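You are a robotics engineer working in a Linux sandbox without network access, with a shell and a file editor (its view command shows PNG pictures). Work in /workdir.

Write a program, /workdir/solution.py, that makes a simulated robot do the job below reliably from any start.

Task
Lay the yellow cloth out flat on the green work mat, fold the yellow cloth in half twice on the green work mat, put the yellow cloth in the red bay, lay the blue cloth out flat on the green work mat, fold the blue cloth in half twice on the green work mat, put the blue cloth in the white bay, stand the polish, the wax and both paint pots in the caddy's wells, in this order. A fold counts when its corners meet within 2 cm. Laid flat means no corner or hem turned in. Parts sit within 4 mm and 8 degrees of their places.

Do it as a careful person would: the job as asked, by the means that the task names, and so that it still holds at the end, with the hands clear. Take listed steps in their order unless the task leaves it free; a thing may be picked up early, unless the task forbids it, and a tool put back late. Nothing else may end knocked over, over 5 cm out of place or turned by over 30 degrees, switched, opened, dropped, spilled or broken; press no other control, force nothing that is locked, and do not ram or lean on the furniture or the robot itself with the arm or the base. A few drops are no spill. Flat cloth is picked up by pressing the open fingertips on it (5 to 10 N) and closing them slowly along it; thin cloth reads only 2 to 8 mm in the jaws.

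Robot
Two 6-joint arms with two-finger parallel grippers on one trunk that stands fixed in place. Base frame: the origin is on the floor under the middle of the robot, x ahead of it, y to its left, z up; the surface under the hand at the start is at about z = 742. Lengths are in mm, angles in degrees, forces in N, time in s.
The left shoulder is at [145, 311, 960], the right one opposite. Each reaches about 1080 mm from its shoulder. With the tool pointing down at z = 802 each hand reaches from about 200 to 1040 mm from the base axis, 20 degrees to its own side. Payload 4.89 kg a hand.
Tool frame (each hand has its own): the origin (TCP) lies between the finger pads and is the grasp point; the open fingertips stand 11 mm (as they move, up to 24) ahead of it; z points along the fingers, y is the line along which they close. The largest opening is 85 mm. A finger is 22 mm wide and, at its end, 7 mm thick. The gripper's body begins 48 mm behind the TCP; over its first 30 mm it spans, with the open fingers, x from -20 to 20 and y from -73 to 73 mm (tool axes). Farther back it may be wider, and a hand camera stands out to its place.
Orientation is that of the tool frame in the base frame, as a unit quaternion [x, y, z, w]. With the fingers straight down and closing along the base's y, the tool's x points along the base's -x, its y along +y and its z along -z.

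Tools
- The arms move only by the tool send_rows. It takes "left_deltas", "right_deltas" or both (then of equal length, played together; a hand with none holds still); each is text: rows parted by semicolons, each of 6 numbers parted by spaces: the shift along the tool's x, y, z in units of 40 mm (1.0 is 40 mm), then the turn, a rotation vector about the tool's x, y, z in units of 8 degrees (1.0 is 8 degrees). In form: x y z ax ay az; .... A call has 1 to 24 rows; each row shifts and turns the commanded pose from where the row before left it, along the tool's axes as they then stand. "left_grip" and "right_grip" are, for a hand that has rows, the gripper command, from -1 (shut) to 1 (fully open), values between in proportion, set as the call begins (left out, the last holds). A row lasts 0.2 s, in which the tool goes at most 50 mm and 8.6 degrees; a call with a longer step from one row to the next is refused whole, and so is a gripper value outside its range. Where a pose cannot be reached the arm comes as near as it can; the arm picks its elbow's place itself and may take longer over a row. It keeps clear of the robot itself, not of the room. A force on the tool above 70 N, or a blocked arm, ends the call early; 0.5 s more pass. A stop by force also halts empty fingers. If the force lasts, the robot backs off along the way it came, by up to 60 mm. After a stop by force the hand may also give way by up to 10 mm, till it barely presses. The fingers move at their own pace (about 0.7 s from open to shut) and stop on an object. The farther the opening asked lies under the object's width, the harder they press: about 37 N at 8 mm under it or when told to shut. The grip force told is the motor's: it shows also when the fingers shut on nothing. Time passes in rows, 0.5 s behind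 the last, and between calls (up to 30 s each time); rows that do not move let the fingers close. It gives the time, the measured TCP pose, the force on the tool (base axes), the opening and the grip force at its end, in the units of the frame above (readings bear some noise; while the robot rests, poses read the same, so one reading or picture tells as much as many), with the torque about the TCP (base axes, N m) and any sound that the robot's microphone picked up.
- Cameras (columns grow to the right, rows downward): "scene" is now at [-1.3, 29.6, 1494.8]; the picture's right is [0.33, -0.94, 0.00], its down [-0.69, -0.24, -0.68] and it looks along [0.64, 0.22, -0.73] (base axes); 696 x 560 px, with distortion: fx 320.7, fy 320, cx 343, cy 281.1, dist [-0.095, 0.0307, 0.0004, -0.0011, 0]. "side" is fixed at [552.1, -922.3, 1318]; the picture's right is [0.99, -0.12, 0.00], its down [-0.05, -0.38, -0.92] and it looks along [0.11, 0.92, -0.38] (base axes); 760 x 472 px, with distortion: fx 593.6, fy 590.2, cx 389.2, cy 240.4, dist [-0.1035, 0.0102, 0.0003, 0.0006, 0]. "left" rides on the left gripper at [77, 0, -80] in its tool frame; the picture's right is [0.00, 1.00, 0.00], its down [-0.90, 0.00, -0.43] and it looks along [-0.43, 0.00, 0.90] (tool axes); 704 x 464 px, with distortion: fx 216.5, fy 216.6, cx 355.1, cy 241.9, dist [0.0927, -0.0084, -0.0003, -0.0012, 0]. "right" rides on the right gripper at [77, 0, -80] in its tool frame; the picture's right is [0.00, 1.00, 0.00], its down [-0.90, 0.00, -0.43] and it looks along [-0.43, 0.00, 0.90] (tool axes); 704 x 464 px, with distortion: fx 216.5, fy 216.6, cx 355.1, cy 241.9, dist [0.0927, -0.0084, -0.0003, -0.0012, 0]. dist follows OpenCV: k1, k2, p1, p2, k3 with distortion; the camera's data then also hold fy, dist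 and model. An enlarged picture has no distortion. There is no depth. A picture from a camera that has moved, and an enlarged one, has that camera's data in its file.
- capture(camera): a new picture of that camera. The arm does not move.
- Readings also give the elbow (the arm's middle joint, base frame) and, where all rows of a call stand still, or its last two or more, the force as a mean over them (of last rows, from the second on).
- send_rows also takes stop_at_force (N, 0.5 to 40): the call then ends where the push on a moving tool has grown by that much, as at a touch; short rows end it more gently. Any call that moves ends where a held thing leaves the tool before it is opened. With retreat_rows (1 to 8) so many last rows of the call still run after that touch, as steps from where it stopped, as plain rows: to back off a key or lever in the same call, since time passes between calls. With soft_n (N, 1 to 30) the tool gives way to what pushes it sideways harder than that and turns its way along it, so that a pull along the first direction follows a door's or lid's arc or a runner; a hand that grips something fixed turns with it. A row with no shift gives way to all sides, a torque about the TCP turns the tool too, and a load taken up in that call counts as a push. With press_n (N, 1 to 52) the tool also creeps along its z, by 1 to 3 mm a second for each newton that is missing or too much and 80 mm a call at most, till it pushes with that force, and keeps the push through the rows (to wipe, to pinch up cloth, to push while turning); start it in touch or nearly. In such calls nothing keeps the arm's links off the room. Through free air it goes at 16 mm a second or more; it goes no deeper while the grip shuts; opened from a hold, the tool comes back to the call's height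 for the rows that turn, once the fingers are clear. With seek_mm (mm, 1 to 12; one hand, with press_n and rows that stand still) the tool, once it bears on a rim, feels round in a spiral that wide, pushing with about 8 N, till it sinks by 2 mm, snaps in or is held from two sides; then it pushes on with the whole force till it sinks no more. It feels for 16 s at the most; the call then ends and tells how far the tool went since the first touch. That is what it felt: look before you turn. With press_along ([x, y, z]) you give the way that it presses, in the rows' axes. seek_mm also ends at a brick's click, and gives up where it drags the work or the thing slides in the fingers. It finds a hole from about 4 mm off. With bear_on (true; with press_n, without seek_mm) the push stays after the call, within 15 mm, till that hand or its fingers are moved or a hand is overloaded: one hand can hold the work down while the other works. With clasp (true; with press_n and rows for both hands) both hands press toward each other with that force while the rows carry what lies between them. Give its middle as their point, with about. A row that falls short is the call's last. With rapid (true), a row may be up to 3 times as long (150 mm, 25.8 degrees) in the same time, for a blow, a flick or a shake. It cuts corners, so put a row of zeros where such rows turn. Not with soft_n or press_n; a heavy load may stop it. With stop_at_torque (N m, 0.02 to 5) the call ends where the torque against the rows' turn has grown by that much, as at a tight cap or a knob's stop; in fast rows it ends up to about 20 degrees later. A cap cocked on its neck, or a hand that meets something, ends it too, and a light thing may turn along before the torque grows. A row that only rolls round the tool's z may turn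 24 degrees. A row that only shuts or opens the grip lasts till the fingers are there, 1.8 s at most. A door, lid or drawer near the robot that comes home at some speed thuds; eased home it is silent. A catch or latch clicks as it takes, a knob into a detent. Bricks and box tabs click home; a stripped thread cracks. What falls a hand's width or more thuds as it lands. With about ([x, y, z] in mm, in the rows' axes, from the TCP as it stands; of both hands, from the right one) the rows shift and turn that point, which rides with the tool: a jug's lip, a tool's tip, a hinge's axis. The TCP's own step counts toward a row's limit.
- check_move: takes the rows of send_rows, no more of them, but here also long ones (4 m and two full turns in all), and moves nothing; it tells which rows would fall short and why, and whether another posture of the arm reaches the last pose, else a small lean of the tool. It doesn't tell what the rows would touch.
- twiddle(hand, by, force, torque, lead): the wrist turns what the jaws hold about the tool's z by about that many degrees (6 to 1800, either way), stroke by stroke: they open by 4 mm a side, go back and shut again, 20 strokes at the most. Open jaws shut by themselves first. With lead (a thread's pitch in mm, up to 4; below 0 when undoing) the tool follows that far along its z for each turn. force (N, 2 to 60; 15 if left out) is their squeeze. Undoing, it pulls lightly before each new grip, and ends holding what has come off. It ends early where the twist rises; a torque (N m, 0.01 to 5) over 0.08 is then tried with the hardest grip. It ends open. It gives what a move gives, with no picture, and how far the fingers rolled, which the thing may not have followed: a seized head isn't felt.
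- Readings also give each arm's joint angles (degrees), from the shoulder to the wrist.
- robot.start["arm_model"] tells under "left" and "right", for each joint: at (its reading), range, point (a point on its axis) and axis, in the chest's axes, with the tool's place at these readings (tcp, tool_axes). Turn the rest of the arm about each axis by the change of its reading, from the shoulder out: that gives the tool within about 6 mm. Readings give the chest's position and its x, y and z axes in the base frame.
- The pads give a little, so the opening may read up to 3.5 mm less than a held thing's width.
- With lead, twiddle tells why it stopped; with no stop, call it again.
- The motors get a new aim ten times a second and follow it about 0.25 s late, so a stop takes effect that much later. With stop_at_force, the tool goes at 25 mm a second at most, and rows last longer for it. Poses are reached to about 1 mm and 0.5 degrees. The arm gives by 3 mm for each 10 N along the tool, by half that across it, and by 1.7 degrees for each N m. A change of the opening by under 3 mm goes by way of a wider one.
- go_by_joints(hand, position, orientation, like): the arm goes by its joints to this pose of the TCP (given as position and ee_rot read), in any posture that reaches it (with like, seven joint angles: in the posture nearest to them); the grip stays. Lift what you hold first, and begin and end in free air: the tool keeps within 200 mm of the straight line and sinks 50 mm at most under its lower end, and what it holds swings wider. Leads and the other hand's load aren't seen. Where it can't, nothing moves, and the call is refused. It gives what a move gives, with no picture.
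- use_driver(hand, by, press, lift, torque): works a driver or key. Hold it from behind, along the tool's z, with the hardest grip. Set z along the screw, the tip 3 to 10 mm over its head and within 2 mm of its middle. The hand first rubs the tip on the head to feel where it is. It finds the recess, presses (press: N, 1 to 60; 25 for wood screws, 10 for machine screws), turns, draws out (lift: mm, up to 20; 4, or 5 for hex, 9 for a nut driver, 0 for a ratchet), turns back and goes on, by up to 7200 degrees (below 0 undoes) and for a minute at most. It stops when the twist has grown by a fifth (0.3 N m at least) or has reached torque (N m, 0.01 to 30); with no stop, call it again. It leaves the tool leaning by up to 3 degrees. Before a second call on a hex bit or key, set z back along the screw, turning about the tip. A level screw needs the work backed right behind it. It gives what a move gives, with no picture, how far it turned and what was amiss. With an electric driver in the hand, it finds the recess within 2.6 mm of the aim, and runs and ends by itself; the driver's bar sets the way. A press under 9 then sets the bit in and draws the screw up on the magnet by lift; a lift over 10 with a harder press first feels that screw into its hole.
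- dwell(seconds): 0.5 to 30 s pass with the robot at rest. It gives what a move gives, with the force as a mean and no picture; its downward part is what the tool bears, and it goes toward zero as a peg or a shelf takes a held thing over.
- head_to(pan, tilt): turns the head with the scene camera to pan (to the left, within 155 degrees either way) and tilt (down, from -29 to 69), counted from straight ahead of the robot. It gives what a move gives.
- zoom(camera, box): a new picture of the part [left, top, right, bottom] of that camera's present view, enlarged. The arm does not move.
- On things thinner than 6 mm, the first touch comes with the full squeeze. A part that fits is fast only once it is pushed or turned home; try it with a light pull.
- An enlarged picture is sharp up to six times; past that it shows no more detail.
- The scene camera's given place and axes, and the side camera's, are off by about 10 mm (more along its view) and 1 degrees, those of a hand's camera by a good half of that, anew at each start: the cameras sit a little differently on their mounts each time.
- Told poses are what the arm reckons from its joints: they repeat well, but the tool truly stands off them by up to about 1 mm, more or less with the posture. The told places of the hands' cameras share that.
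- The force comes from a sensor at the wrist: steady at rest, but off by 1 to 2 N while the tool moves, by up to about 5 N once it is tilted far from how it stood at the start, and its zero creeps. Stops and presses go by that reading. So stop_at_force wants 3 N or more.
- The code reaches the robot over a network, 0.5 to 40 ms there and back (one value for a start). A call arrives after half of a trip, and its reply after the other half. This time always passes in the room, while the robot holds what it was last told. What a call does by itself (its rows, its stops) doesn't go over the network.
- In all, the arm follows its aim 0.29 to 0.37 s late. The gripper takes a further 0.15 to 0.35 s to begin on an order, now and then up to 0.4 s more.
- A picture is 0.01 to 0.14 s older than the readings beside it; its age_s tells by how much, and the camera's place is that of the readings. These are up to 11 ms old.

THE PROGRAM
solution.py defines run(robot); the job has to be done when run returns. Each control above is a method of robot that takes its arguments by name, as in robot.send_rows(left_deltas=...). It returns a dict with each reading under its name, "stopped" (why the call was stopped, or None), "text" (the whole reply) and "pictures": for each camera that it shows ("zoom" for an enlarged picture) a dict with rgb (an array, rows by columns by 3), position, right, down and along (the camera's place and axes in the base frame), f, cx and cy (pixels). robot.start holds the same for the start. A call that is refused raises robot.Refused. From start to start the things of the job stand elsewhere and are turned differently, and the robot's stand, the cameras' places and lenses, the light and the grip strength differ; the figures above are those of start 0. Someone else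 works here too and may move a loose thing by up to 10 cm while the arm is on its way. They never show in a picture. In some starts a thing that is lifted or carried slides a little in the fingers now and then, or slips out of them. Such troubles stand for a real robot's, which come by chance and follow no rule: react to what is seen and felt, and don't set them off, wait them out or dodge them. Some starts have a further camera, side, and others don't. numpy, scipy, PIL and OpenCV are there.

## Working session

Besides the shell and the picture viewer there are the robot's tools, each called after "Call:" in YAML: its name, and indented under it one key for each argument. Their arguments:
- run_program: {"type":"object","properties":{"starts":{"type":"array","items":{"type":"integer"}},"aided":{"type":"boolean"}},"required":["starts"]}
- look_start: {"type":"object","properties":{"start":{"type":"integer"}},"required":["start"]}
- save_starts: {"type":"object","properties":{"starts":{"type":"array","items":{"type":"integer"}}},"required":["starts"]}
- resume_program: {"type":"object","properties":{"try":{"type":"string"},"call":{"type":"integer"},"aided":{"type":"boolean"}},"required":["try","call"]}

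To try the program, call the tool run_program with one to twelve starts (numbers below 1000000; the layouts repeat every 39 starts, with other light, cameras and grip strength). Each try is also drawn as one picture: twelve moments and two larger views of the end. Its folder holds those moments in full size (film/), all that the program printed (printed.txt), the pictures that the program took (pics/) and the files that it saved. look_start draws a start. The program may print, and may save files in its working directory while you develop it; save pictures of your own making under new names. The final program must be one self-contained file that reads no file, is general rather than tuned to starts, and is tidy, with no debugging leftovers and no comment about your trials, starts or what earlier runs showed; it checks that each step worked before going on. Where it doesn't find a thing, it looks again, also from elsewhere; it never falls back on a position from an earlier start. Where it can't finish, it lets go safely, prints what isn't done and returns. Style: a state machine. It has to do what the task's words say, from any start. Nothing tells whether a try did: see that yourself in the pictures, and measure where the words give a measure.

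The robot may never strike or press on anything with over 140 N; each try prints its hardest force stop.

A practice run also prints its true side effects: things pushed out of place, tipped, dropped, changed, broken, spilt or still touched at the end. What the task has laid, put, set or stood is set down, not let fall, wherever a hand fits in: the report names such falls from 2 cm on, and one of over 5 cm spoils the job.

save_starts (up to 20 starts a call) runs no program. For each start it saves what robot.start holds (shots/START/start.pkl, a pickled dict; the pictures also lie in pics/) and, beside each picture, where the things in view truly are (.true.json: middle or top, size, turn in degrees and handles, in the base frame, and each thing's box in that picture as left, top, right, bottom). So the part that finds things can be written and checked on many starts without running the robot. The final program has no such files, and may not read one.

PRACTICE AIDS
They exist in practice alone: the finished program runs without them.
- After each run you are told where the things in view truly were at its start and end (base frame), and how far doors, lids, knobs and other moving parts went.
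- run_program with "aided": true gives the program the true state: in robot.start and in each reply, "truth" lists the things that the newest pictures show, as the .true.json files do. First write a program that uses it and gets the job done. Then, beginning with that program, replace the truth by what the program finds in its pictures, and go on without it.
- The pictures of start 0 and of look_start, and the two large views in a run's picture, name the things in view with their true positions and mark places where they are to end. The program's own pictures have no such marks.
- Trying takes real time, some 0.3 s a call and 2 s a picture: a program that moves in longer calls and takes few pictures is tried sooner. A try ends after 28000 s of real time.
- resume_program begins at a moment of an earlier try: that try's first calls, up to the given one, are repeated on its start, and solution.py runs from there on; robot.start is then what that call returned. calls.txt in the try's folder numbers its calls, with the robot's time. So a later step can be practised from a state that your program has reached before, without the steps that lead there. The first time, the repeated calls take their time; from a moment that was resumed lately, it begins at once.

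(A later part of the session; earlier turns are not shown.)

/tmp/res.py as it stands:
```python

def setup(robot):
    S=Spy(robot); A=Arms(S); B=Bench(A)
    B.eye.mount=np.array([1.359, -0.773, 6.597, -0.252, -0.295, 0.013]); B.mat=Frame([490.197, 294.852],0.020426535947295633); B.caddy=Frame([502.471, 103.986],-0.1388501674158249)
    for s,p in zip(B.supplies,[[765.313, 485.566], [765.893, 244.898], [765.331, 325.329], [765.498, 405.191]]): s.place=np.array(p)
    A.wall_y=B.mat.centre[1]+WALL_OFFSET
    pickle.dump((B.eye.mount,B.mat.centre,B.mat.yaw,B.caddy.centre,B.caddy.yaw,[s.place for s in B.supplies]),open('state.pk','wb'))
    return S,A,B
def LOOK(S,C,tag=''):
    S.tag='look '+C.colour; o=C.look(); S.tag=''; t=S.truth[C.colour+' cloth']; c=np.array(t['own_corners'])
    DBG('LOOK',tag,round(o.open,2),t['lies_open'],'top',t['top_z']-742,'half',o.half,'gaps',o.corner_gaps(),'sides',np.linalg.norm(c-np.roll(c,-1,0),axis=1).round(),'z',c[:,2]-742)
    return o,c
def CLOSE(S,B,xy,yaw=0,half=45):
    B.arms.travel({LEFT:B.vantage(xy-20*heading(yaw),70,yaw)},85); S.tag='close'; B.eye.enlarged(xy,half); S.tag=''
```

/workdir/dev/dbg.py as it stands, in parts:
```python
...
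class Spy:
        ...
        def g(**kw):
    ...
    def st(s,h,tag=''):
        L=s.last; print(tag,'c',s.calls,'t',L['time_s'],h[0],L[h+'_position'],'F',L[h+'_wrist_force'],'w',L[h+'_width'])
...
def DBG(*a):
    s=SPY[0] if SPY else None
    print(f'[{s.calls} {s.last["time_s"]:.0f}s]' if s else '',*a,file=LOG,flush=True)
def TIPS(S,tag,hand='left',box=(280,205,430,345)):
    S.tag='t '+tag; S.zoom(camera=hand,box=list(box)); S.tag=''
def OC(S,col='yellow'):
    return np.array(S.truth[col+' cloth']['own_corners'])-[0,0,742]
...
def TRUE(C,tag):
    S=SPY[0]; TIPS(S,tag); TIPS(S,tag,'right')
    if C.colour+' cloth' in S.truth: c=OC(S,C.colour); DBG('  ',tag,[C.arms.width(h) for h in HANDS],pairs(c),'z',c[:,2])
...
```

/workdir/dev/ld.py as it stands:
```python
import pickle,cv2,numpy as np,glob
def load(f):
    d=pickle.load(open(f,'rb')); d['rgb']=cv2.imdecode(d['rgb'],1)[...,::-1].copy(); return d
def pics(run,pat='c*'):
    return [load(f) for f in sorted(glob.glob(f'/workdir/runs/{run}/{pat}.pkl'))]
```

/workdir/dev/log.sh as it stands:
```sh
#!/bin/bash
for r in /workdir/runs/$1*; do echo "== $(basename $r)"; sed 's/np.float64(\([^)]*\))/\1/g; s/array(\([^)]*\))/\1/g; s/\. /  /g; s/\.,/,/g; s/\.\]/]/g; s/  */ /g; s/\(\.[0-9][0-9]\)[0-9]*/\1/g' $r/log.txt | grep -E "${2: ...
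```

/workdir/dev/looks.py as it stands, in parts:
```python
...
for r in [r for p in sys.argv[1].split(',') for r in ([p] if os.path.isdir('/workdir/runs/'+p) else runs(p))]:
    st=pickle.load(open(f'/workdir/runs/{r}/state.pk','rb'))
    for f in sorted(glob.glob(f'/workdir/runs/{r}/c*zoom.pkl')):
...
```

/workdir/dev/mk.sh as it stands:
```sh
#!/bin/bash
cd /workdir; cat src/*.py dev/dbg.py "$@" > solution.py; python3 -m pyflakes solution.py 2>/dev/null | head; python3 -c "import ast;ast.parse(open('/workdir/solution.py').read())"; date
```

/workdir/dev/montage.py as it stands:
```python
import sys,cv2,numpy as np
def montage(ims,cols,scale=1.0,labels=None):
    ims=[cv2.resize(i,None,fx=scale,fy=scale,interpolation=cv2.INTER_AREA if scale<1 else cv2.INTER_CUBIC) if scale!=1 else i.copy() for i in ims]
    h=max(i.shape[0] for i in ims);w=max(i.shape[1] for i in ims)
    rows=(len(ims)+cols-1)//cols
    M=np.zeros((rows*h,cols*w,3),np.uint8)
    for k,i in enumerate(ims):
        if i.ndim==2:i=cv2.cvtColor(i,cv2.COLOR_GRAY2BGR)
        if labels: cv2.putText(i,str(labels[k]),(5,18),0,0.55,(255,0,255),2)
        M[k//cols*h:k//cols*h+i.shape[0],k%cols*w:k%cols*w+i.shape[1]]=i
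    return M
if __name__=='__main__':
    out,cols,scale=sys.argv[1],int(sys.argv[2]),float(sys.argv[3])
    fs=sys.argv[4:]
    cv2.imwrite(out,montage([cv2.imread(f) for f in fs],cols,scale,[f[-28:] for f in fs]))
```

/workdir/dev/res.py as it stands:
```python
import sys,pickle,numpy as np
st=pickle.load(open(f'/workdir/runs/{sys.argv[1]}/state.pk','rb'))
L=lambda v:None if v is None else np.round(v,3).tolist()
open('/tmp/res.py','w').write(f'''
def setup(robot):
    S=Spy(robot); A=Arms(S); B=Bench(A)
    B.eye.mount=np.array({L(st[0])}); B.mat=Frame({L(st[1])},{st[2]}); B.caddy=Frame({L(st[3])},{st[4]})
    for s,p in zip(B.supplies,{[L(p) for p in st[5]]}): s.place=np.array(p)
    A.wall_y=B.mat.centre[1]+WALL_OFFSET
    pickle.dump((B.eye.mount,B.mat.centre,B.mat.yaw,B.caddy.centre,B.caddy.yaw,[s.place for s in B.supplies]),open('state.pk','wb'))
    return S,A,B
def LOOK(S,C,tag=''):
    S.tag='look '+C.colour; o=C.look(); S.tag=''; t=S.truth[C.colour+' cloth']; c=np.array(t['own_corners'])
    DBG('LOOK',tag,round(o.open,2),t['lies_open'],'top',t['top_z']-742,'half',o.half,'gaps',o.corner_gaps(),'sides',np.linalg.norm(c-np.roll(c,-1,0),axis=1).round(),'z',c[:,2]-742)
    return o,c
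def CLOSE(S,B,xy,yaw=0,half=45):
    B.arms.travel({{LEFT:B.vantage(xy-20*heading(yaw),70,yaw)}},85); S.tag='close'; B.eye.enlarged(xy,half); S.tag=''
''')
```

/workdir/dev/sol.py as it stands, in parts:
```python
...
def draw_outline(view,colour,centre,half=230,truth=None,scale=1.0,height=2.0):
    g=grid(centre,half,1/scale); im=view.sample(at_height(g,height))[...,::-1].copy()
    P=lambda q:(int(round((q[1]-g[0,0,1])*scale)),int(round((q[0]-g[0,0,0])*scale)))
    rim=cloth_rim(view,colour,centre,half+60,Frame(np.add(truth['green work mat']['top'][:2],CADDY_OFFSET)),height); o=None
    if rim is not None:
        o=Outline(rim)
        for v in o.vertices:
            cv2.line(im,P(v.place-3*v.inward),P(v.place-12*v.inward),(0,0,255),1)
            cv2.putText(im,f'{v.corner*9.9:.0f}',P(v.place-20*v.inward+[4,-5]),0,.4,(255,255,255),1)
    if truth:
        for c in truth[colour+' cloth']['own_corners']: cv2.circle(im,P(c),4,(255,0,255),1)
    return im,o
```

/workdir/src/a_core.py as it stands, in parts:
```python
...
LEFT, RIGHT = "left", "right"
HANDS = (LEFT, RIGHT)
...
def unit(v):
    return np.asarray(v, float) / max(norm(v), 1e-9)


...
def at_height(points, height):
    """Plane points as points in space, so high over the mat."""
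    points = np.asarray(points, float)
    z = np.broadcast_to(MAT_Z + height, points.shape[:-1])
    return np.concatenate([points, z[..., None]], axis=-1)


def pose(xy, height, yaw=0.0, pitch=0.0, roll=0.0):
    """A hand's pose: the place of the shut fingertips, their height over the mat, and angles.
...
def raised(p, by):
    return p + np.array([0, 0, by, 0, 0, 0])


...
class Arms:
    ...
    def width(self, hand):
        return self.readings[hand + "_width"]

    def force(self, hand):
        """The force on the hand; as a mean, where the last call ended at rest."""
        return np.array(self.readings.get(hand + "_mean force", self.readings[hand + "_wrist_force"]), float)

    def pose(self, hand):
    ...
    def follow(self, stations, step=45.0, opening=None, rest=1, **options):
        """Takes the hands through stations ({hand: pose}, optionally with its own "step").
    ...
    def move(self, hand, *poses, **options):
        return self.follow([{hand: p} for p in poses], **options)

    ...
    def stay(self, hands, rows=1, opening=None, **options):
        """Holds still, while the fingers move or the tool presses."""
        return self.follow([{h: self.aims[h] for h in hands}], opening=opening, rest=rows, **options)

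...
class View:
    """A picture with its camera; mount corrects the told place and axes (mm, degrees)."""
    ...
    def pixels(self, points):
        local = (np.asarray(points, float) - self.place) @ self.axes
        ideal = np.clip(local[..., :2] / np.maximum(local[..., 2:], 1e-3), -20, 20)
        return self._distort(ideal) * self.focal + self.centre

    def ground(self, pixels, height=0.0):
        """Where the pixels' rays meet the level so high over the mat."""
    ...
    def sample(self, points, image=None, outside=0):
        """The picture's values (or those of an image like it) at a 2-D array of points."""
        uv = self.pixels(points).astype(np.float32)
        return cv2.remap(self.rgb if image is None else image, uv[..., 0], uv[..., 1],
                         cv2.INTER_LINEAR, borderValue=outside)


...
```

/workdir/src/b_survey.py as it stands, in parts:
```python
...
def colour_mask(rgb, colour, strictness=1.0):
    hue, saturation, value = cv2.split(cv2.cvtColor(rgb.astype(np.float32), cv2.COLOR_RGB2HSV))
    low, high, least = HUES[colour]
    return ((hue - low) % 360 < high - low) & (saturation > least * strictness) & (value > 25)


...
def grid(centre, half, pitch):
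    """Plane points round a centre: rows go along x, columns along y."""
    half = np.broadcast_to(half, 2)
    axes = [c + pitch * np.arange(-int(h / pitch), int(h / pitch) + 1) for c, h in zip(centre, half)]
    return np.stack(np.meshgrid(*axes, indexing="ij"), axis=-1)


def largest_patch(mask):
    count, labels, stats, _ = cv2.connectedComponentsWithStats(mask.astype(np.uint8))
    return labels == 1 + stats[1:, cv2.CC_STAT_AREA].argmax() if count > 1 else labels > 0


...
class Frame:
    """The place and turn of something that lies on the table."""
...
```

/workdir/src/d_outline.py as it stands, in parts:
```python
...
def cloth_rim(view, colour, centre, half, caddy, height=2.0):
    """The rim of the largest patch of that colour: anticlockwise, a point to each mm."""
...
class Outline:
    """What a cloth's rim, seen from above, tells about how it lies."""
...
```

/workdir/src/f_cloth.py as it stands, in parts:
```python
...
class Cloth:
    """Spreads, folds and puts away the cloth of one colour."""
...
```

```bash
cd /workdir; dev/log.sh 037 '\] [YBS]|SHORT' 150
```

```text
== 037_start10
[58 86s] Y inspect > trail 0.22 T 0.21 
[71 112s] Y inspect > spread 0.41 T 0.38 
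[86 144s] SHORT left [427.5 431.5 52.3 -97.7 16.1 28.4] [ 23.8 -14.2 -39.1 0.1 -0.2 0.5]
[86 144s] SHORT right [426.5 112.2 49.2 103.1 21.5 -32.5] [ 16.4 14.6 -28.5 -0.1 -0.4 0.2]
[90 150s] Y inspect > spread 0.57 T 0.54 
[114 195s] Y inspect > spread 0.85 [257 198 232 221] [8 4 3 2] T 0.81 [247 248 214 190 313 319]
[131 230s] Y inspect > dress 1.02 [249 254 249 258] [10 7 7 5] T 0.96 [236 238 245 239 344 334]
[136 242s] Y inspect > fold_once 1.03 [254 254 249 257] [3 8 7 4] T 0.98 [248 249 244 238 344 348]
[155 275s] Y fold_once > fold_twice 0.52 [125 260 130 256] [1 6 9 2] T 0.5 [ 8 251 10 242 243 250]
[176 312s] Y fold_twice > unfold 0.27 [125 136 134 131] [ 2 2 12 2] T 0.27 [22 2 12 20 23 13]
[189 343s] Y inspect > spread 0.35 T 0.33 
[206 381s] Y inspect > spread 0.64 T 0.6 
[223 418s] Y inspect > dress 0.99 [254 246 243 256] [ 7 11 5 13] T 0.93 [230 223 237 244 341 319]
[228 430s] Y inspect > dress 1.00 [253 246 250 253] [ 7 11 5 6] T 0.94 [239 240 237 244 341 337]
[233 441s] Y inspect > fold_once 1.01 [256 251 249 252] [7 3 5 6] T 0.96 [238 240 246 251 340 349]
[252 474s] Y fold_once > fold_twice 0.52 [129 259 129 253] [3 2 3 2] T 0.5 [250 8 247 4 243 254]
[273 511s] Y fold_twice > unfold 0.28 [123 158 134 127] [ 3 0 30 0] T 0.27 [31 36 12 4 9 27]
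[286 542s] Y inspect > spread 0.39 T 0.36 
[303 583s] Y inspect > spread 0.52 T 0.49 
[320 622s] Y inspect > spread 0.63 T 0.59 
[337 659s] Y inspect > dress 0.97 [246 249 248 245] [11 5 17 9] T 0.92 [213 226 237 224 338 296]
[342 671s] Y inspect > dress 0.98 [246 250 248 245] [11 5 11 9] T 0.92 [219 233 237 224 338 307]
[347 682s] Y inspect > dress 0.98 [245 250 247 245] [11 5 11 9] T 0.92 [219 234 237 224 338 307]
[352 694s] Y inspect > spread 0.99 [252 250 248 248] [ 8 5 12 9] T 0.93 [219 234 244 231 338 317]
[371 732s] Y inspect > dress 1.01 [251 252 249 256] [ 5 8 8 11] T 0.96 [226 234 244 234 339 324]
[376 743s] Y inspect > dress 0.97 [241 251 241 255] [3 8 8 3] T 0.96 [227 236 245 235 341 326]
[381 754s] Y inspect > fold_once 0.98 [241 251 240 255] [3 5 7 3] T 0.96 [227 236 248 237 341 330]
[400 788s] Y fold_once > fold_twice 0.50 [114 256 129 258] [ 4 0 11 6] T 0.48 [ 8 239 20 241 244 236]
[421 825s] Y fold_twice > unfold 0.26 [121 144 128 119] [ 3 11 5 4] T 0.25 [ 5 18 28 28 21 24]
== 037_start12
[58 89s] Y inspect > trail 0.33 T 0.32 
[71 115s] Y inspect > spread 0.42 T 0.4 
[91 153s] SHORT left [350.2 493.5 10 -97.6 13 30.9] [59.1 -0.6 41.2 0.9 0.4 -3 ]
[91 153s] SHORT right [350.5 255.9 10 103.2 21.5 -32.5] [39.2 -0.3 25.8 -0.1 -0.1 0.3]
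[95 161s] Y inspect > spread 0.66 T 0.62 
[107 186s] SHORT left [405.2 485.7 47.1 -97 13.2 28.7] [ 4.5 1.8 4.9 -0.1 -0.1 -1.2]
[108 187s] SHORT left [350.2 485.6 10 -97.6 13 30.9] [59.7 1.5 42 0.4 0.2 -3.5]
[108 187s] SHORT right [350.5 263.8 10 103.2 21.5 -32.5] [39.1 -1.9 26.6 0.1 -0.2 0.6]
[112 195s] Y inspect > dress 1.02 [249 246 253 255] [ 7 12 0 11] T 0.98 [243 240 227 230 347 317]
[119 208s] Y inspect > dress 1.03 [254 253 251 255] [ 7 19 0 11] T 0.97 [242 239 227 235 348 318]
[126 222s] Y inspect > spread 0.92 [256 235 252 229] [ 4 30 0 11] T 0.87 [244 225 201 224 335 293]
[139 249s] Y inspect > spread 0.41 T 0.39 
[152 277s] SHORT left [350.2 497.7 10 -97.6 13 30.9] [55.5 0.9 40 0.4 -0.2 -2.8]
[152 277s] SHORT right [350.5 251.6 10 103.2 21.5 -32.5] [39.5 -0.4 26 -0.1 -0.3 0.3]
[156 284s] Y inspect > spread 0.65 T 0.61 
[169 314s] SHORT left [350.2 499 10 -97.6 13 30.9] [58 0.6 39 0.7 0.1 -2.9]
[169 314s] SHORT right [350.5 250.4 10 103.2 21.5 -32.5] [39.8 0.5 24.1 -0.1 0.4 -0.3]
[173 322s] Y inspect > spread 0.72 T 0.68 
[185 349s] SHORT left [405.2 470.3 47.1 -97 13.2 28.7] [10.2 1.3 8.2 0.2 0 -1.8]
[186 350s] SHORT left [350.2 470.3 10 -97.6 13 30.9] [65.2 1 45.3 0.6 -0.1 -3.7]
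[186 350s] SHORT right [350.4 279.1 10 103.2 21.5 -32.5] [38.6 -1.2 26.3 -0.2 -0.2 0.6]
[188 353s] SHORT left [393.9 483.9 98.7 -97 12.9 27.2] [ 20.9 -11.7 -42.3 0 0 0 ]
[188 353s] SHORT right [366.7 256.9 75.9 103 21.3 -31.9] [ 16.2 15.9 -30.1 0 0 0 ]
[190 358s] Y inspect > dress 0.99 [257 238 257 261] [35 2 22 4] T 0.93 [227 229 225 230 349 292]
[198 373s] Y inspect > dress 1.00 [258 239 258 258] [16 1 23 4] T 0.95 [243 243 226 229 350 313]
[203 385s] Y inspect > dress 1.01 [252 248 262 254] [15 1 23 4] T 0.95 [237 240 228 234 350 314]
[208 397s] Y inspect > spread 1.01 [253 250 262 254] [17 2 22 4] T 0.95 [238 240 228 235 350 315]
[226 430s] SHORT left [405.2 475.5 47.1 -97 13.2 28.7] [ 9 1.8 8.1 0.3 -0.4 -1.5]
[227 431s] SHORT left [350.2 475.4 10 -97.6 13 30.9] [64.2 1.4 45.1 0.7 0.2 -3.6]
[227 431s] SHORT right [350.4 274 10 103.2 21.5 -32.5] [39.4 -0.2 26.1 -0 -0.1 0.4]
[232 441s] Y inspect > dress 1.02 [259 256 257 254] [ 4 23 3 19] T 0.96 [239 237 224 238 353 309]
[239 454s] Y inspect > dress 1.03 [262 261 256 254] [ 5 23 2 19] T 0.98 [239 239 223 237 352 309]
[246 468s] Y inspect > dress 1.00 [262 250 256 247] [ 5 22 2 19] T 0.95 [234 237 223 229 349 302]
[253 482s] Y inspect > spread 0.95 [258 240 256 240] [ 5 14 2 20] T 0.91 [226 232 225 222 343 294]
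[266 509s] Y inspect > spread 0.58 T 0.54 
[284 544s] SHORT left [405.2 484.2 47.1 -97 13.2 28.7] [ 6.9 0.5 6.7 0.2 0.1 -1.2]
[285 545s] SHORT left [350.2 484.1 10 -97.6 13 30.9] [62.1 0.3 43.8 0.7 0.3 -3.4]
[285 545s] SHORT right [350.5 265.3 10 103.2 21.5 -32.5] [40.3 -0.7 25.6 0.2 0 -0.2]
[289 553s] Y inspect > dress 1.02 [253 254 256 256] [14 4 19 8] T 0.96 [227 239 237 235 346 317]
[294 565s] Y inspect > dress 1.03 [251 258 257 253] [12 4 13 6] T 0.97 [235 243 237 236 348 325]
[299 576s] Y inspect > dress 1.03 [253 257 256 253] [13 4 10 6] T 0.97 [236 244 237 236 348 326]
[304 588s] Y inspect > spread 1.04 [255 258 254 255] [13 4 10 5] T 0.97 [236 243 239 236 348 327]
[316 614s] SHORT left [405.2 480.7 47.1 -97 13.2 28.7] [ 8.5 1.1 5.4 -0.2 -0 -0.9]
[317 614s] SHORT left [350.2 480.6 10 -97.6 13 30.9] [63.5 1.2 42.4 0.3 0.1 -3.1]
[317 614s] SHORT right [350.4 268.7 10 103.2 21.5 -32.5] [40.1 -0.7 24.9 0.3 0.2 -0.1]
[321 622s] Y inspect > dress 1.03 [254 254 255 257] [ 6 12 7 13] T 0.96 [232 237 233 234 343 319]
[326 634s] Y inspect > dress 1.03 [255 253 256 259] [ 6 11 8 14] T 0.98 [233 236 234 234 342 320]
[333 648s] Y inspect > dress 1.04 [253 252 258 257] [ 5 9 7 15] T 0.97 [234 236 234 234 343 320]
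[335 652s] SHORT left [281.6 567.1 6 45.1 0 0 ] [ 23 -22.4 -3.3 -0.1 0.3 0 ]
[336 656s] SHORT left [281.6 567.1 -3 45.1 0 0 ] [ 23.1 -22.4 5.7 -0.1 0.3 0 ]
[338 659s] Y inspect > spread 0.90 [223 253 220 258] [ 1 12 6 2] T 0.97 [234 237 234 234 343 321]
[359 699s] SHORT left [350.2 494.2 10 -97.6 13 30.9] [59.3 -1.4 41.3 0.8 0.2 -3.1]
[359 699s] SHORT right [350.5 255.2 10 103.2 21.5 -32.5] [39.5 -2.3 25 0.2 -0 0 ]
[363 707s] Y inspect > spread 0.85 T 0.79 
[375 732s] SHORT left [405.2 487.6 47.1 -97 13.2 28.7] [ 6.2 0.5 3.8 0.1 -0.2 -0.8]
[376 733s] SHORT left [350.2 487.6 10 -97.6 13 30.9] [61.4 0.1 41 0.5 0.1 -3 ]
[376 733s] SHORT right [350.5 261.8 10 103.2 21.5 -32.5] [39.1 -1.9 25.7 0.1 -0 0.1]
[378 736s] SHORT left [389.6 500.4 94.1 -97 13 27.9] [ 20 -11.7 -38.9 0.1 0.1 0.1]
[378 736s] SHORT right [367 238.7 75 103.3 21.4 -32.4] [ 16.7 15.2 -29.8 -0 0 0 ]
[380 741s] Y inspect > dress 1.03 [251 250 255 258] [12 2 10 3] T 0.97 [237 236 233 244 348 323]
[385 752s] Y inspect > dress 1.03 [252 251 256 258] [13 2 11 4] T 0.97 [237 236 233 244 348 323]
[390 764s] Y inspect > dress 1.03 [252 250 255 258] [13 2 11 3] T 0.97 [237 236 233 244 348 323]
[395 776s] Y inspect > spread 1.03 [252 249 254 259] [13 2 10 3] T 0.97 [237 235 232 245 348 323]
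[409 804s] SHORT left [405.2 482.7 47.1 -97 13.2 28.7] [ 5.9 2.1 5.2 0.1 -0.2 -1.3]
[410 805s] SHORT left [350.2 482.6 10 -97.6 13 30.9] [61.1 1.9 42.5 0.6 0.1 -3.5]
[410 805s] SHORT right [350.4 266.8 10 103.2 21.5 -32.5] [38.9 -1.1 26 -0 -0.1 0.3]
[412 808s] SHORT left [389.7 497.2 95.8 -97 13 27.3] [ 20 -11.7 -39.7 0 -0.1 0.1]
[412 808s] SHORT right [366.9 244.7 75.4 103.2 21.3 -32.2] [ 16.5 16.1 -29.6 -0.1 -0.1 -0.1]
== 037_start2
[60 92s] Y inspect > trail 0.30 T 0.3 
[79 131s] Y inspect > spread 0.36 T 0.35 
[98 173s] Y inspect > spread 0.55 T 0.53 
[115 211s] Y inspect > dress 0.99 [249 248 255 251] [18 5 2 10] T 0.95 [230 220 244 242 339 322]
[120 224s] Y inspect > dress 1.01 [253 248 254 253] [ 3 5 2 10] T 0.96 [246 234 244 242 340 344]
[125 236s] Y inspect > fold_once 1.01 [253 248 255 256] [3 5 2 6] T 0.96 [246 244 251 242 352 344]
[144 271s] Y fold_once > fold_twice 0.52 [132 259 129 250] [10 9 4 1] T 0.51 [ 35 236 5 249 249 237]
[166 312s] Y fold_twice > unfold 0.29 [132 98 184 154] [10 8 1 53] T 0.28 [81 26 31 32 62 49]
[179 344s] Y inspect > spread 0.26 T 0.25 
[202 393s] Y inspect > spread 0.64 T 0.6 
[225 440s] Y inspect > dress 0.98 [245 248 242 257] [18 6 3 10] T 0.92 [228 233 237 244 345 321]
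[230 453s] Y inspect > spread 0.93 [226 247 229 257] [1 7 3 5] T 0.95 [239 249 237 242 348 336]
[248 499s] Y inspect > dress 1.01 [250 253 254 253] [ 8 3 13 7] T 0.96 [232 237 246 244 348 329]
[253 511s] Y inspect > dress 1.01 [249 257 257 251] [ 8 4 19 5] T 0.96 [235 242 244 241 350 330]
[258 523s] Y inspect > dress 1.01 [249 258 257 251] [ 8 3 19 5] T 0.96 [235 242 244 241 350 330]
[263 536s] Y inspect > spread 1.01 [249 258 257 251] [ 8 4 19 5] T 0.96 [235 242 244 241 350 330]
[280 575s] Y inspect > dress 1.02 [250 255 254 258] [11 3 16 9] T 0.97 [235 238 239 234 345 323]
[285 587s] Y inspect > dress 1.02 [250 256 254 256] [10 3 18 8] T 0.96 [234 242 241 235 347 326]
[290 599s] Y inspect > dress 1.02 [250 257 256 256] [11 3 20 8] T 0.96 [235 242 241 235 347 327]
[295 612s] Y inspect > spread 1.02 [250 257 255 256] [11 3 19 8] T 0.96 [235 242 241 235 347 327]
[312 649s] Y inspect > dress 1.02 [255 256 249 257] [ 7 15 6 13] T 0.97 [241 237 241 237 351 323]
[317 661s] Y inspect > dress 1.02 [257 259 248 258] [ 6 17 8 15] T 0.97 [240 236 240 238 350 323]
[324 674s] Y inspect > dress 1.02 [258 258 248 255] [ 7 17 7 13] T 0.97 [240 236 239 238 351 323]
[331 689s] Y inspect > spread 0.97 [256 236 247 248] [10 13 8 14] T 0.92 [240 228 226 237 344 312]
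[344 716s] Y inspect > spread 0.33 T 0.31 
[361 760s] Y inspect > spread 0.48 T 0.46 
== 037_start3
[59 87s] Y inspect > trail 0.31 T 0.3 
[72 114s] Y inspect > spread 0.38 T 0.37 
[87 141s] SHORT left [770.3 419.8 285 -90.1 15 0 ] [ 0.5 -0.9 -6.9 0.3 0.1 -0.5]
[88 142s] SHORT left [770.3 419.8 285 -90.1 15 0 ] [ 0.5 -0.9 -6.7 0.3 0.1 -0.4]
[96 161s] Y inspect > spread 0.82 T 0.78 
[113 197s] Y inspect > fold_once 1.03 [252 248 252 255] [5 0 2 6] T 0.97 [245 250 244 251 349 351]
[131 229s] Y fold_once > fold_twice 0.52 [127 251 127 256] [4 3 0 2] T 0.53 [247 5 248 8 248 247]
[151 266s] Y fold_twice > unfold 0.34 [131 185 162 132] [13 15 53 1] T 0.33 [ 17 116 89 91 133 82]
[164 297s] Y inspect > spread 0.48 T 0.47 
[181 337s] Y inspect > dress 1.00 [253 247 249 252] [11 7 6 16] T 0.95 [242 241 228 220 343 314]
[188 351s] Y inspect > dress 1.01 [250 249 253 252] [10 6 6 18] T 0.96 [241 243 230 221 344 317]
[195 365s] Y inspect > dress 1.01 [252 249 254 252] [10 6 5 18] T 0.96 [241 243 230 219 343 316]
[202 379s] Y inspect > spread 1.02 [252 249 252 255] [10 7 6 6] T 0.97 [241 243 247 232 343 338]
[221 417s] Y inspect > dress 1.02 [250 255 250 255] [15 6 9 6] T 0.97 [237 236 246 240 346 333]
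[228 431s] Y inspect > dress 1.02 [252 254 251 257] [14 8 7 5] T 0.97 [241 240 245 236 343 337]
[235 445s] Y inspect > spread 0.95 [256 240 250 234] [15 2 8 9] T 0.91 [232 238 246 224 334 330]
[248 471s] Y inspect > spread 0.46 T 0.45 
[267 509s] Y inspect > dress 1.01 [250 259 250 238] [ 0 6 14 4] T 0.96 [243 244 248 220 350 325]
[272 521s] Y inspect > dress 1.01 [248 256 254 251] [ 6 5 21 4] T 0.97 [242 241 249 239 352 334]
[279 535s] Y inspect > dress 1.02 [248 259 255 251] [ 6 6 21 4] T 0.97 [244 242 248 240 352 337]
[286 549s] Y inspect > spread 1.02 [249 260 255 252] [ 7 7 19 4] T 0.97 [245 241 249 239 351 338]
[303 590s] Y inspect > dress 1.02 [249 259 252 255] [15 5 14 5] T 0.97 [242 246 242 228 349 329]
[310 603s] Y inspect > dress 1.03 [252 259 252 257] [17 5 12 4] T 0.98 [241 247 237 228 352 321]
[317 617s] Y inspect > dress 1.02 [256 253 251 256] [18 5 12 4] T 0.98 [242 243 241 229 350 325]
[324 631s] Y inspect > spread 0.89 [257 243 223 243] [10 10 13 3] T 0.87 [221 230 234 224 320 322]
[337 657s] Y inspect > spread 0.45 T 0.42 
[354 696s] Y inspect > spread 0.59 T 0.57 
[371 733s] Y inspect > spread 0.59 T 0.56 
[388 770s] Y inspect > spread 0.60 T 0.57 
== 037_start37
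[58 92s] Y inspect > trail 0.29 T 0.28 
[71 118s] Y inspect > spread 0.38 T 0.38 
[88 155s] Y inspect > spread 0.83 T 0.79 
[106 193s] Y inspect > dress 1.00 [248 248 249 256] [22 3 0 11] T 0.96 [242 208 231 247 327 328]
[111 206s] Y inspect > dress 1.01 [251 249 250 255] [ 9 3 0 11] T 0.97 [242 225 241 247 348 328]
[116 218s] Y inspect > dress 1.01 [249 249 250 254] [9 3 0 6] T 0.97 [250 232 241 247 348 338]
[121 230s] Y inspect > fold_once 1.01 [249 249 249 254] [8 3 0 6] T 0.97 [250 234 243 247 350 338]
[139 262s] Y fold_once > fold_twice 0.52 [126 260 129 255] [10 6 2 4] T 0.49 [ 9 249 10 249 257 241]
[159 295s] Y fold_twice > unfold 0.28 [127 155 132 128] [ 5 2 26 0] T 0.28 [38 9 49 23 29 57]
[172 318s] SETBACK unfold the fingers missed the cloth ([605, 157, 25, -45, -0, 0], 30.0) ([ 429, -275, 198, 50, 0, 0], 84.8)
[176 324s] Y inspect > spread 0.30 T 0.28 
[189 352s] Y inspect > spread 0.29 T 0.28 
[208 394s] Y inspect > spread 0.62 T 0.59 
[227 435s] Y inspect > spread 0.64 T 0.62 
[244 473s] Y inspect > spread 0.67 T 0.64 
[261 510s] Y inspect > spread 0.41 T 0.39 
[279 550s] Y inspect > spread 0.40 T 0.39 
[300 596s] Y inspect > spread 0.36 T 0.35 
[316 634s] Y inspect > spread 0.52 T 0.5 
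[333 672s] Y inspect > spread 0.93 [251 256 231 223] [16 4 12 0] T 0.88 [243 216 211 230 339 295]
[350 713s] Y inspect > dress 1.00 [246 251 251 253] [ 5 14 9 12] T 0.93 [227 234 226 225 344 299]
[355 724s] Y inspect > dress 1.00 [247 250 251 253] [ 6 14 9 12] T 0.93 [227 234 225 224 344 298]
[360 736s] Y inspect > dress 1.00 [247 250 251 252] [ 5 13 9 12] T 0.93 [227 234 225 224 344 298]
[365 748s] Y inspect > spread 1.00 [249 250 251 253] [ 5 14 9 12] T 0.93 [227 234 224 224 344 297]
[382 786s] Y inspect > dress 1.00 [252 250 248 253] [ 3 14 9 18] T 0.95 [221 237 224 231 351 292]
[389 800s] Y inspect > dress 1.01 [250 252 253 254] [ 4 13 10 19] T 0.95 [222 235 227 228 351 292]
== 037_start7
[48 74s] Y inspect > trail 0.28 T 0.28 
[61 100s] Y inspect > spread 0.59 T 0.56 
[76 130s] SHORT left [340.1 321.7 10 -97.8 43.2 11.3] [20.8 -1 15.6 0.3 -7.9 0.7]
[76 130s] SHORT right [339.2 29.9 10 102.9 21.5 -32.5] [ 9.6 -1.7 4.8 -0.1 -0.5 -0 ]
[82 139s] Y inspect > spread 0.53 T 0.5 
[99 176s] Y inspect > spread 0.73 T 0.69 
[117 221s] Y inspect > spread 0.78 T 0.74 
[134 257s] Y inspect > spread 0.93 [224 254 228 254] [5 3 2 0] T 0.88 [252 200 238 217 322 321]
[151 295s] Y inspect > spread 0.92 [220 254 231 255] [16 2 3 7] T 0.88 [232 178 239 210 316 293]
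[168 330s] Y inspect > spread 0.92 [222 258 230 256] [ 7 19 5 2] T 0.89 [231 181 245 206 319 293]
[186 370s] Y inspect > dress 1.03 [255 251 255 252] [ 3 17 0 1] T 0.97 [230 231 254 247 354 325]
[191 382s] Y inspect > dress 1.02 [255 254 253 251] [ 3 21 1 1] T 0.96 [229 228 253 247 354 321]
[198 396s] Y inspect > dress 0.98 [257 242 254 241] [ 4 19 1 0] T 0.93 [220 223 253 238 347 311]
[205 410s] Y inspect > spread 0.95 [258 233 253 229] [ 5 12 1 1] T 0.9 [221 218 253 225 340 308]
[218 436s] Y inspect > spread 0.48 T 0.45 
[235 472s] Y inspect > spread 0.64 T 0.6 
[255 515s] Y inspect > spread 0.74 T 0.69 
[269 545s] SHORT left [339.9 279.6 10 -97.8 31.7 4.9] [18.4 0.7 10.9 0.4 -4.8 3.7]
[269 545s] SHORT right [339.3 72 10 102.9 21.5 -32.5] [10.8 -1.2 5.5 -0.1 0 0.1]
[273 553s] Y inspect > spread 0.88 [251 213 255 228] [10 2 23 2] T 0.83 [220 153 233 234 302 288]
[290 590s] Y inspect > spread 0.91 [251 225 256 229] [11 3 24 3] T 0.87 [222 173 229 235 318 287]
[313 636s] Y inspect > spread 0.91 [250 226 253 239] [ 5 3 21 3] T 0.87 [220 173 236 232 316 290]
[330 673s] Y inspect > spread 0.93 [256 227 254 241] [ 8 4 21 4] T 0.88 [221 172 235 229 315 289]
[348 711s] Y inspect > spread 0.92 [229 255 234 256] [ 2 24 4 8] T 0.87 [221 181 242 222 328 282]
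[368 752s] Y inspect > spread 0.94 [256 227 257 249] [ 5 22 1 12] T 0.88 [224 177 244 237 326 295]
[388 793s] Y inspect > spread 0.93 [230 257 244 258] [ 7 24 3 12] T 0.88 [221 178 239 229 322 287]
```

```bash
cd /workdir; for r in 10 2 3 37; do dev/log.sh 037_start$r$( [ $r = 3 ] && echo / ) . 170 2>/dev/null | grep -B3 "Y fold_twice >" | grep -v '^--' | cut -d']' -f2- ; done; cat > dev/pick.py <<'EOF'
exec(open('/workdir/dev/sol.py').read())
# pick.py cols scale run:lo-hi ...
cols,scale=int(sys.argv[1]),float(sys.argv[2]); ims=[];lab=[]
for a in sys.argv[3:]:
    r,rg=a.split(':'); rs=[[int(x) for x in (g.split('-')*2)[:2]] for g in rg.split(',')]
    for f in sorted(glob.glob(f'/workdir/runs/{r}/c*.pkl')):
        c=int(f.split('/c')[-1][:4])
        if any(lo<=c<=hi for lo,hi in rs):
            d=load(f); im=d['rgb'][...,::-1]
            if d['tag'].startswith('look'):
                m=largest_patch(colour_mask(d['rgb'],d['tag'].split()[1])); ys,xs=np.nonzero(m)
                if len(ys):
                    h=max(np.ptp(ys),np.ptp(xs)/1.5)*0.58; im=cv2.getRectSubPix(np.ascontiguousarray(im),(int(3*h),int(2*h)),((xs.min()+xs.max())/2,(ys.min()+ys.max())/2))
            ims.append(cv2.resize(im,(704,464),interpolation=cv2.INTER_CUBIC)); lab.append(f"s{r.split('start')[1]} c{c} {d['tag']}")
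cv2.imwrite('/tmp/m.png',montage(ims,cols,scale,lab)); print(len(ims))
EOF
rm -f /tmp/m.png; python3 dev/pick.py 5 0.42 037_start10:165-176,262-273,410-421 037_start2:155-166 037_start3:140-151 037_start37:148-159
```

```text
 shut ('l', 633, -20, 5.2, 9.2, 6.7) ('r', 708, 20, 5.0, 9.3, 2.9)
 pinched [6.7, 2.9] [ 14 219 10 204 206 217] z [ 1 1 5 14]
 up [6.4, 2.9] [19 2 23 24 19 23] z [32 16 16 34]
 Y fold_twice > unfold 0.27 [125 136 134 131] [ 2 2 12 2] T 0.27 [22 2 12 20 23 13]
 shut ('l', 637, -20, 5.8, 10.1, 3.2) ('r', 711, 20, 4.8, 8.9, 2.9)
 pinched [3.2, 2.9] [219 22 201 2 199 221] z [6 1 5 7]
 up [2.9, 2.9] [36 44 34 12 22 37] z [29 5 32 30]
 Y fold_twice > unfold 0.28 [123 158 134 127] [ 3 0 30 0] T 0.27 [31 36 12 4 9 27]
 shut ('l', 634, -20, 5.6, 9.8, 7.5) ('r', 708, 20, 4.8, 10.1, 4.9)
 pinched [7.5, 4.9] [ 2 215 25 202 217 201] z [14 12 3 9]
 up [7.5, 2.0] [17 18 28 42 32 31] z [25 25 15 39]
 Y fold_twice > unfold 0.26 [121 144 128 119] [ 3 11 5 4] T 0.25 [ 5 18 28 28 21 24]
 shut ('l', 631, -20, 5.5, 9.7, 1.9) ('r', 657, 20, 4.7, 6.1, 2.9)
 pinched [1.9, 2.9] [ 49 206 4 201 203 204] z [1 0 1 1]
 up [1.9, 2.9] [72 33 27 38 61 51] z [34 1 8 26]
 Y fold_twice > unfold 0.29 [132 98 184 154] [10 8 1 53] T 0.28 [81 26 31 32 62 49]
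 shut ('l', 647, -20, 5.1, 8.0, 8.1) ('r', 665, 20, 4.9, 7.5, 2.5)
 pinched [8.1, 2.5] [ 7 221 16 214 228 207] z [1 1 1 7]
 up [8.1, 2.5] [25 5 45 37 20 48] z [19 6 9 38]
 Y fold_twice > unfold 0.28 [127 155 132 128] [ 5 2 26 0] T 0.28 [38 9 49 23 29 57]
30
```

View /tmp/m.png

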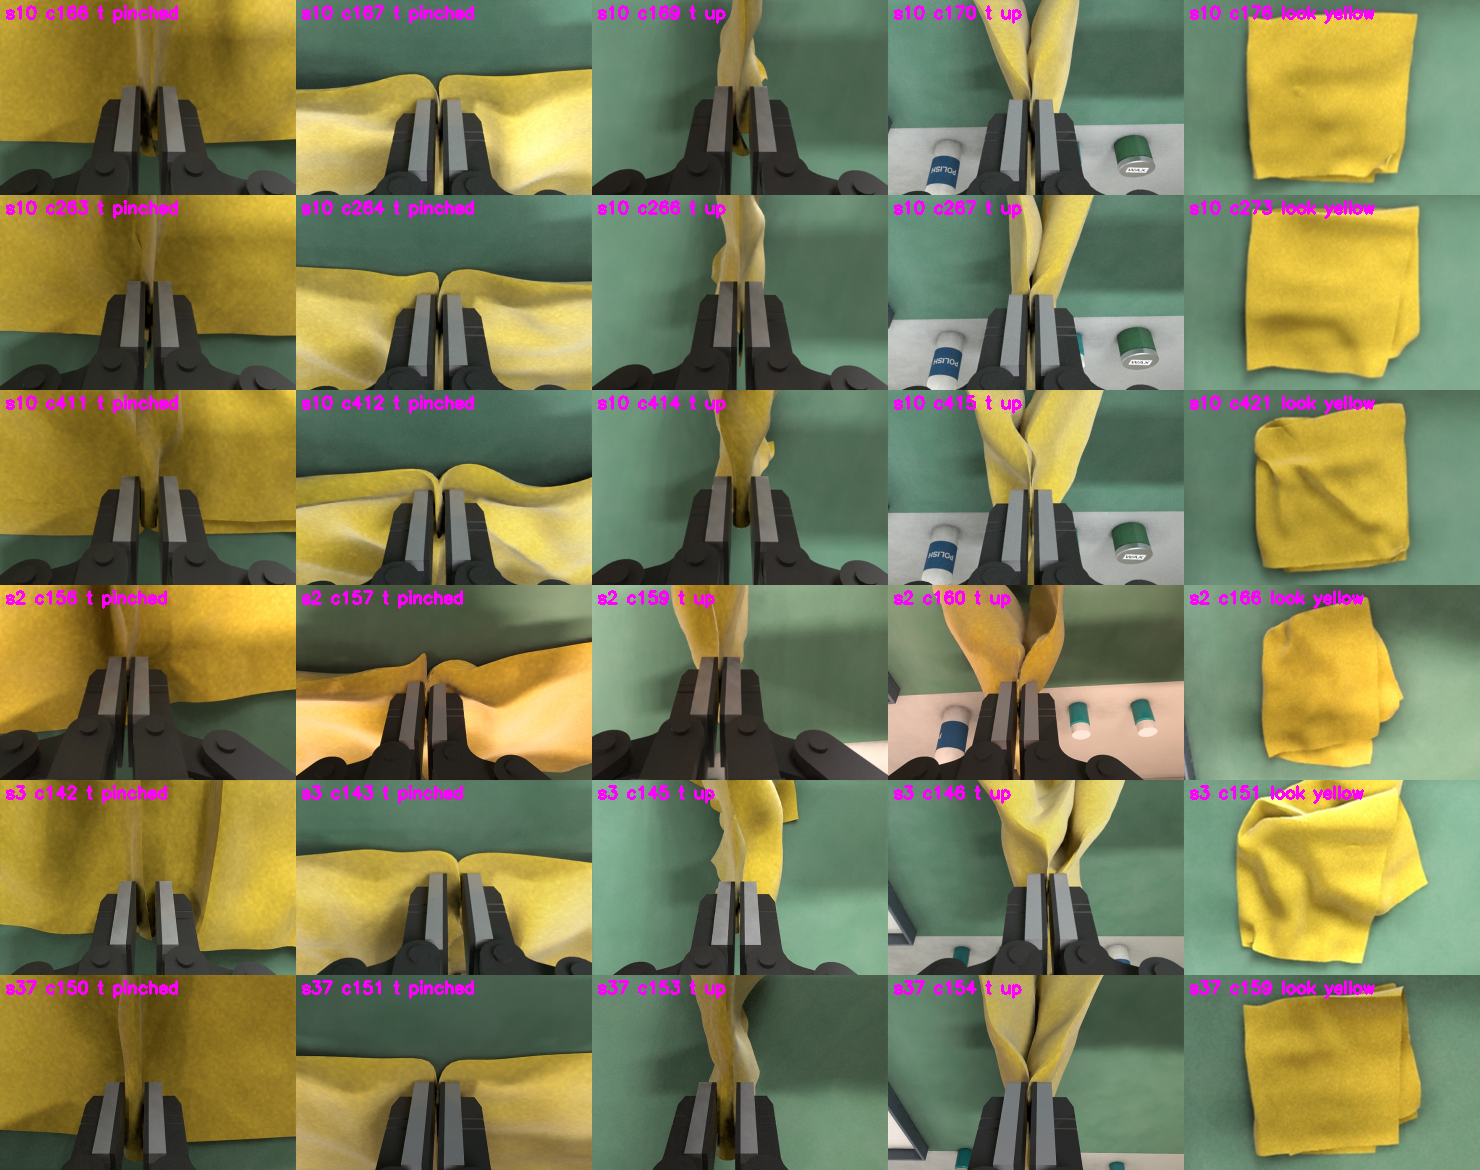

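```bash
cd /workdir && cat > dev/corners.py <<'EOF'
exec(open('/workdir/dev/sol.py').read())
# corners.py cols run:call,call ...   near strip of flat cloths
cols=int(sys.argv[1]); ims=[];lab=[]
for a in sys.argv[2:]:
    r,cs=a.split(':'); st=pickle.load(open(f'/workdir/runs/{r}/state.pk','rb'))
    for c in cs.split(','):
        d=load(f'/workdir/runs/{r}/c{int(c):04d}_zoom.pkl'); v=View(d,st[0]); col=d['tag'].split()[1]
        o=Outline(cloth_rim(v,col,st[1]+[0,100],330,Frame(st[3],st[4]))); row=[]
        for k in [int(x) for x in os.environ.get('K','03')]:
            g=grid(o.corners[k]+22*unit(o.frame.centre-o.corners[k]),32,0.4); im=v.sample(at_height(g,2))[...,::-1].copy()
            for q in d['truth'].get(col+' cloth',{}).get('own_corners',[]):
                q2=v.ground(v.pixels(np.array(q,float)),2); P=(int((q2[1]-g[0,0,1])/.4),int((q2[0]-g[0,0,0])/.4)); cv2.circle(im,P,3,(255,0,255),1); cv2.putText(im,str(int(q[2]-742)),(P[0]+4,P[1]),0,.4,(0,0,255),1)
            row.append(im)
        ims.append(np.hstack(row)); lab.append(f"s{r.split('start')[1]} c{c}")
cv2.imwrite('/tmp/m.png',montage(ims,cols,1,lab))
EOF
rm -f /tmp/m.png; python3 dev/corners.py 4 037_start2:115,125,248,263,280,295,312,324 037_start3:181,202,267,286,303,317 037_start10:337,352 037_start37:106,121,350,365 037_start7:151,186,330,388; cat runs/037*/log.txt | grep shut | sed 's/np.float64//g' | grep -o "'[lr]', [0-9]*, [-0-9]*, ([-0-9.]*), ([-0-9.]*), [0-9.]*" | tr -d "'(),"| awk '{b=$1" "int($2/100)*100; n[b]++; if($6<1.5)m[b]++; if($6>5.5)j[b]++} END{for(k in n)print k,n[k],"miss",m[k]+0,"jam",j[k]+0}' | sort
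```

```text
l 100 12 miss 2 jam 2
l 200 20 miss 3 jam 0
l 300 26 miss 1 jam 0
l 400 33 miss 4 jam 0
l 500 9 miss 0 jam 1
l 600 7 miss 0 jam 3
r 400 6 miss 0 jam 0
r 500 11 miss 1 jam 0
r 600 26 miss 1 jam 1
r 700 40 miss 3 jam 1
r 800 2 miss 0 jam 0
```

View /tmp/m.png

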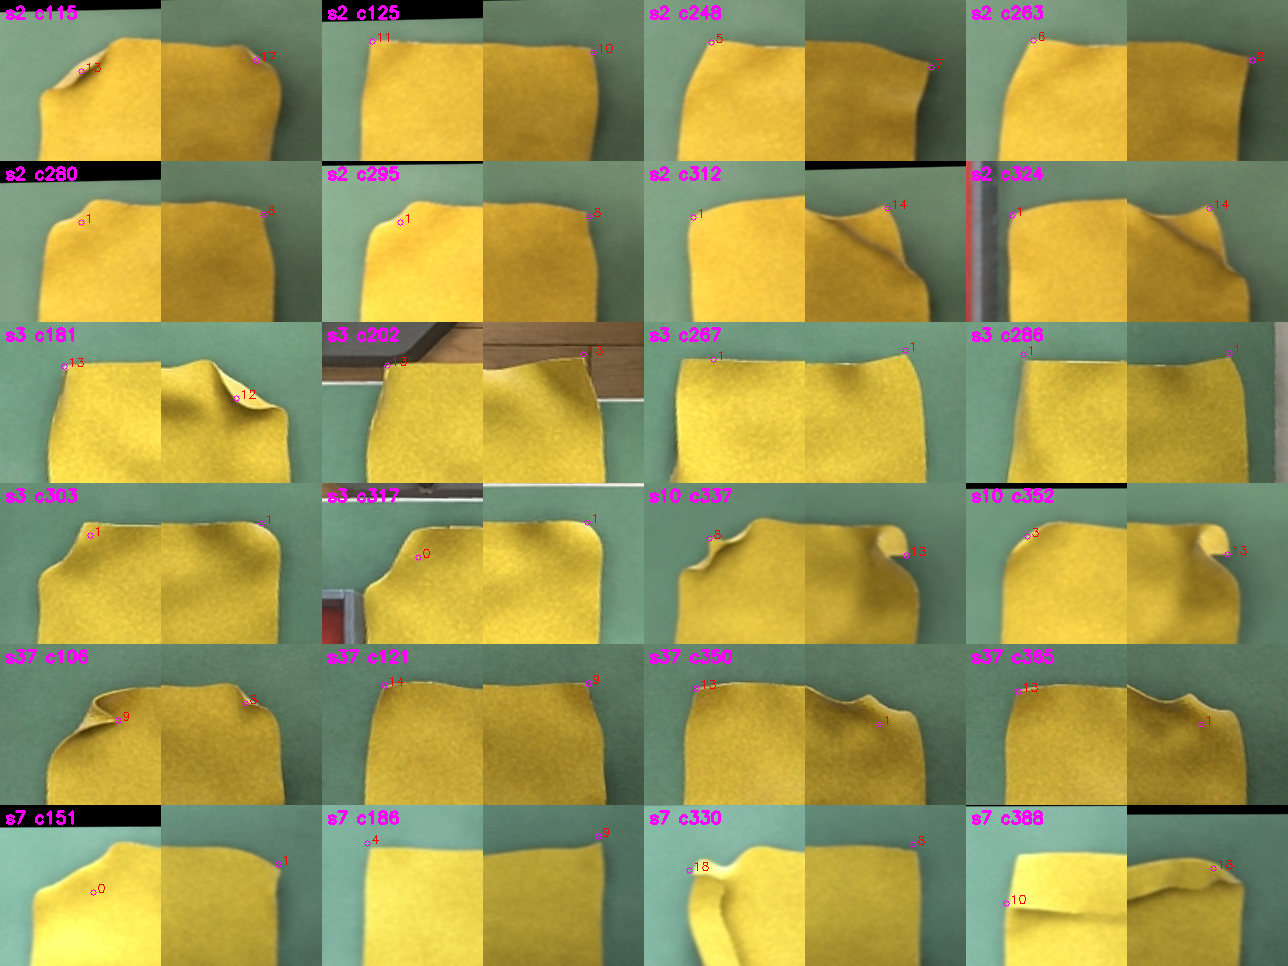

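```bash
cd /workdir && sed -n 146,151p runs/037_start37/calls.txt; python3 dev/res.py 037_start37; cat > dev/e20.py <<'EOF'
def run(robot):
    S,A,B=setup(robot); C=Cloth(B,'yellow'); h=LEFT
    def V(tag): TIPS(S,tag); c=OC(S); DBG(tag,A.width(LEFT),A.width(RIGHT),A.force(h),A.pose(h)[2].round(1),(c[:,1]-A.pose(h)[1]).round())
    V('start')
    for i in range(3):
        if A.width(h)<4: break
        A.stay([h],1,opening=A.width(h)+4); A.stay([h],1,opening=0); V('again')
    s=1; p=A.aims[h].copy()
    for i in range(5):
        if A.width(h)<4: break
        w=A.width(h); A.stay([h],1,opening=w+4); A.move(h,p+[0,0,3,0,0,16*s]); A.stay([h],1,opening=0); V(f'roll{s}'); A.move(h,raised(p,1))
        if A.width(h)>w-0.3: s=-s
    A.follow([{k:raised(A.aims[k],133) for k in HANDS}],step=16,rest=3); TRUE(C,'up')
EOF
dev/mk.sh /tmp/res.py dev/e20.py
```

```text
146 274.2 s send_rows
147 275.9 s send_rows
148 277.8 s send_rows
149 279.5 s send_rows
150 279.5 s zoom
151 279.6 s zoom
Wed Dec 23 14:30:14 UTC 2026
```

Call:
resume_program:
  try: "037_start37"
  call: 149
  aided: true

```text
start 37: the program ran to its end; ended at 291 s after 8 calls; force stops 0; side effects: pk yellow cloth is still touched; picture: runs/038_start37/film.png
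truly, at the start (base frame, mm): yellow cloth middle [639.0, 594.0, 757.0], its own corners [[575.0, 661.0, 747.0], [609.0, 599.0, 741.0], [660.0, 501.0, 741.0], [755.0, 628.0, 743.0]], 28% lying open; green work mat top [740.0, 145.0, 742.0], turned -90.0 degrees; red bay top [639.0, -47.0, 746.0], turned -90.0 degrees; blue cloth middle [923.0, 562.0, 753.0], its own corners [[826.0, 562.0, 743.0], [902.0, 516.0, 741.0], [1060.0, 533.0, 741.0], [887.0, 657.0, 742.0]], 37% lying open; white bay top [867.0, -47.0, 746.0], turned -90.0 degrees; polish bottle middle [870.0, 92.0, 786.0], turned -151.0 degrees; wax tin middle [733.0, 246.0, 760.0], turned 44.0 degrees; paint pot middle [937.0, 285.0, 762.0], turned 143.0 degrees; paint pot middle [696.0, 413.0, 762.0], turned 68.0 degrees; polishing caddy middle [753.0, -47.0, 752.0], turned -90.0 degrees; instruction sheet middle [635.0, -300.0, 750.0], its own corners [[523.0, -238.0, 750.0], [538.0, -385.0, 750.0], [747.0, -363.0, 750.0], [732.0, -216.0, 750.0]], 100% lying open
truly, at the end (base frame, mm): yellow cloth middle [649.0, 207.0, 824.0], its own corners [[718.0, 215.0, 772.0], [697.0, 212.0, 759.0], [699.0, 211.0, 762.0], [693.0, 192.0, 779.0]], 11% lying open; green work mat top [740.0, 145.0, 742.0], turned -90.0 degrees; red bay top [639.0, -47.0, 746.0], turned -90.0 degrees; blue cloth middle [923.0, 562.0, 753.0], its own corners [[826.0, 562.0, 743.0], [902.0, 516.0, 741.0], [1060.0, 533.0, 741.0], [887.0, 657.0, 742.0]], 37% lying open; white bay top [867.0, -47.0, 746.0], turned -90.0 degrees; polish bottle middle [1014.0, 254.0, 784.0], turned -151.0 degrees; wax tin middle [996.0, 175.0, 758.0], turned 44.0 degrees; paint pot middle [1016.0, 334.0, 760.0], turned 143.0 degrees; paint pot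 middle [967.0, 95.0, 762.0], turned 69.0 degrees; polishing caddy middle [753.0, -47.0, 752.0], turned -90.0 degrees
```

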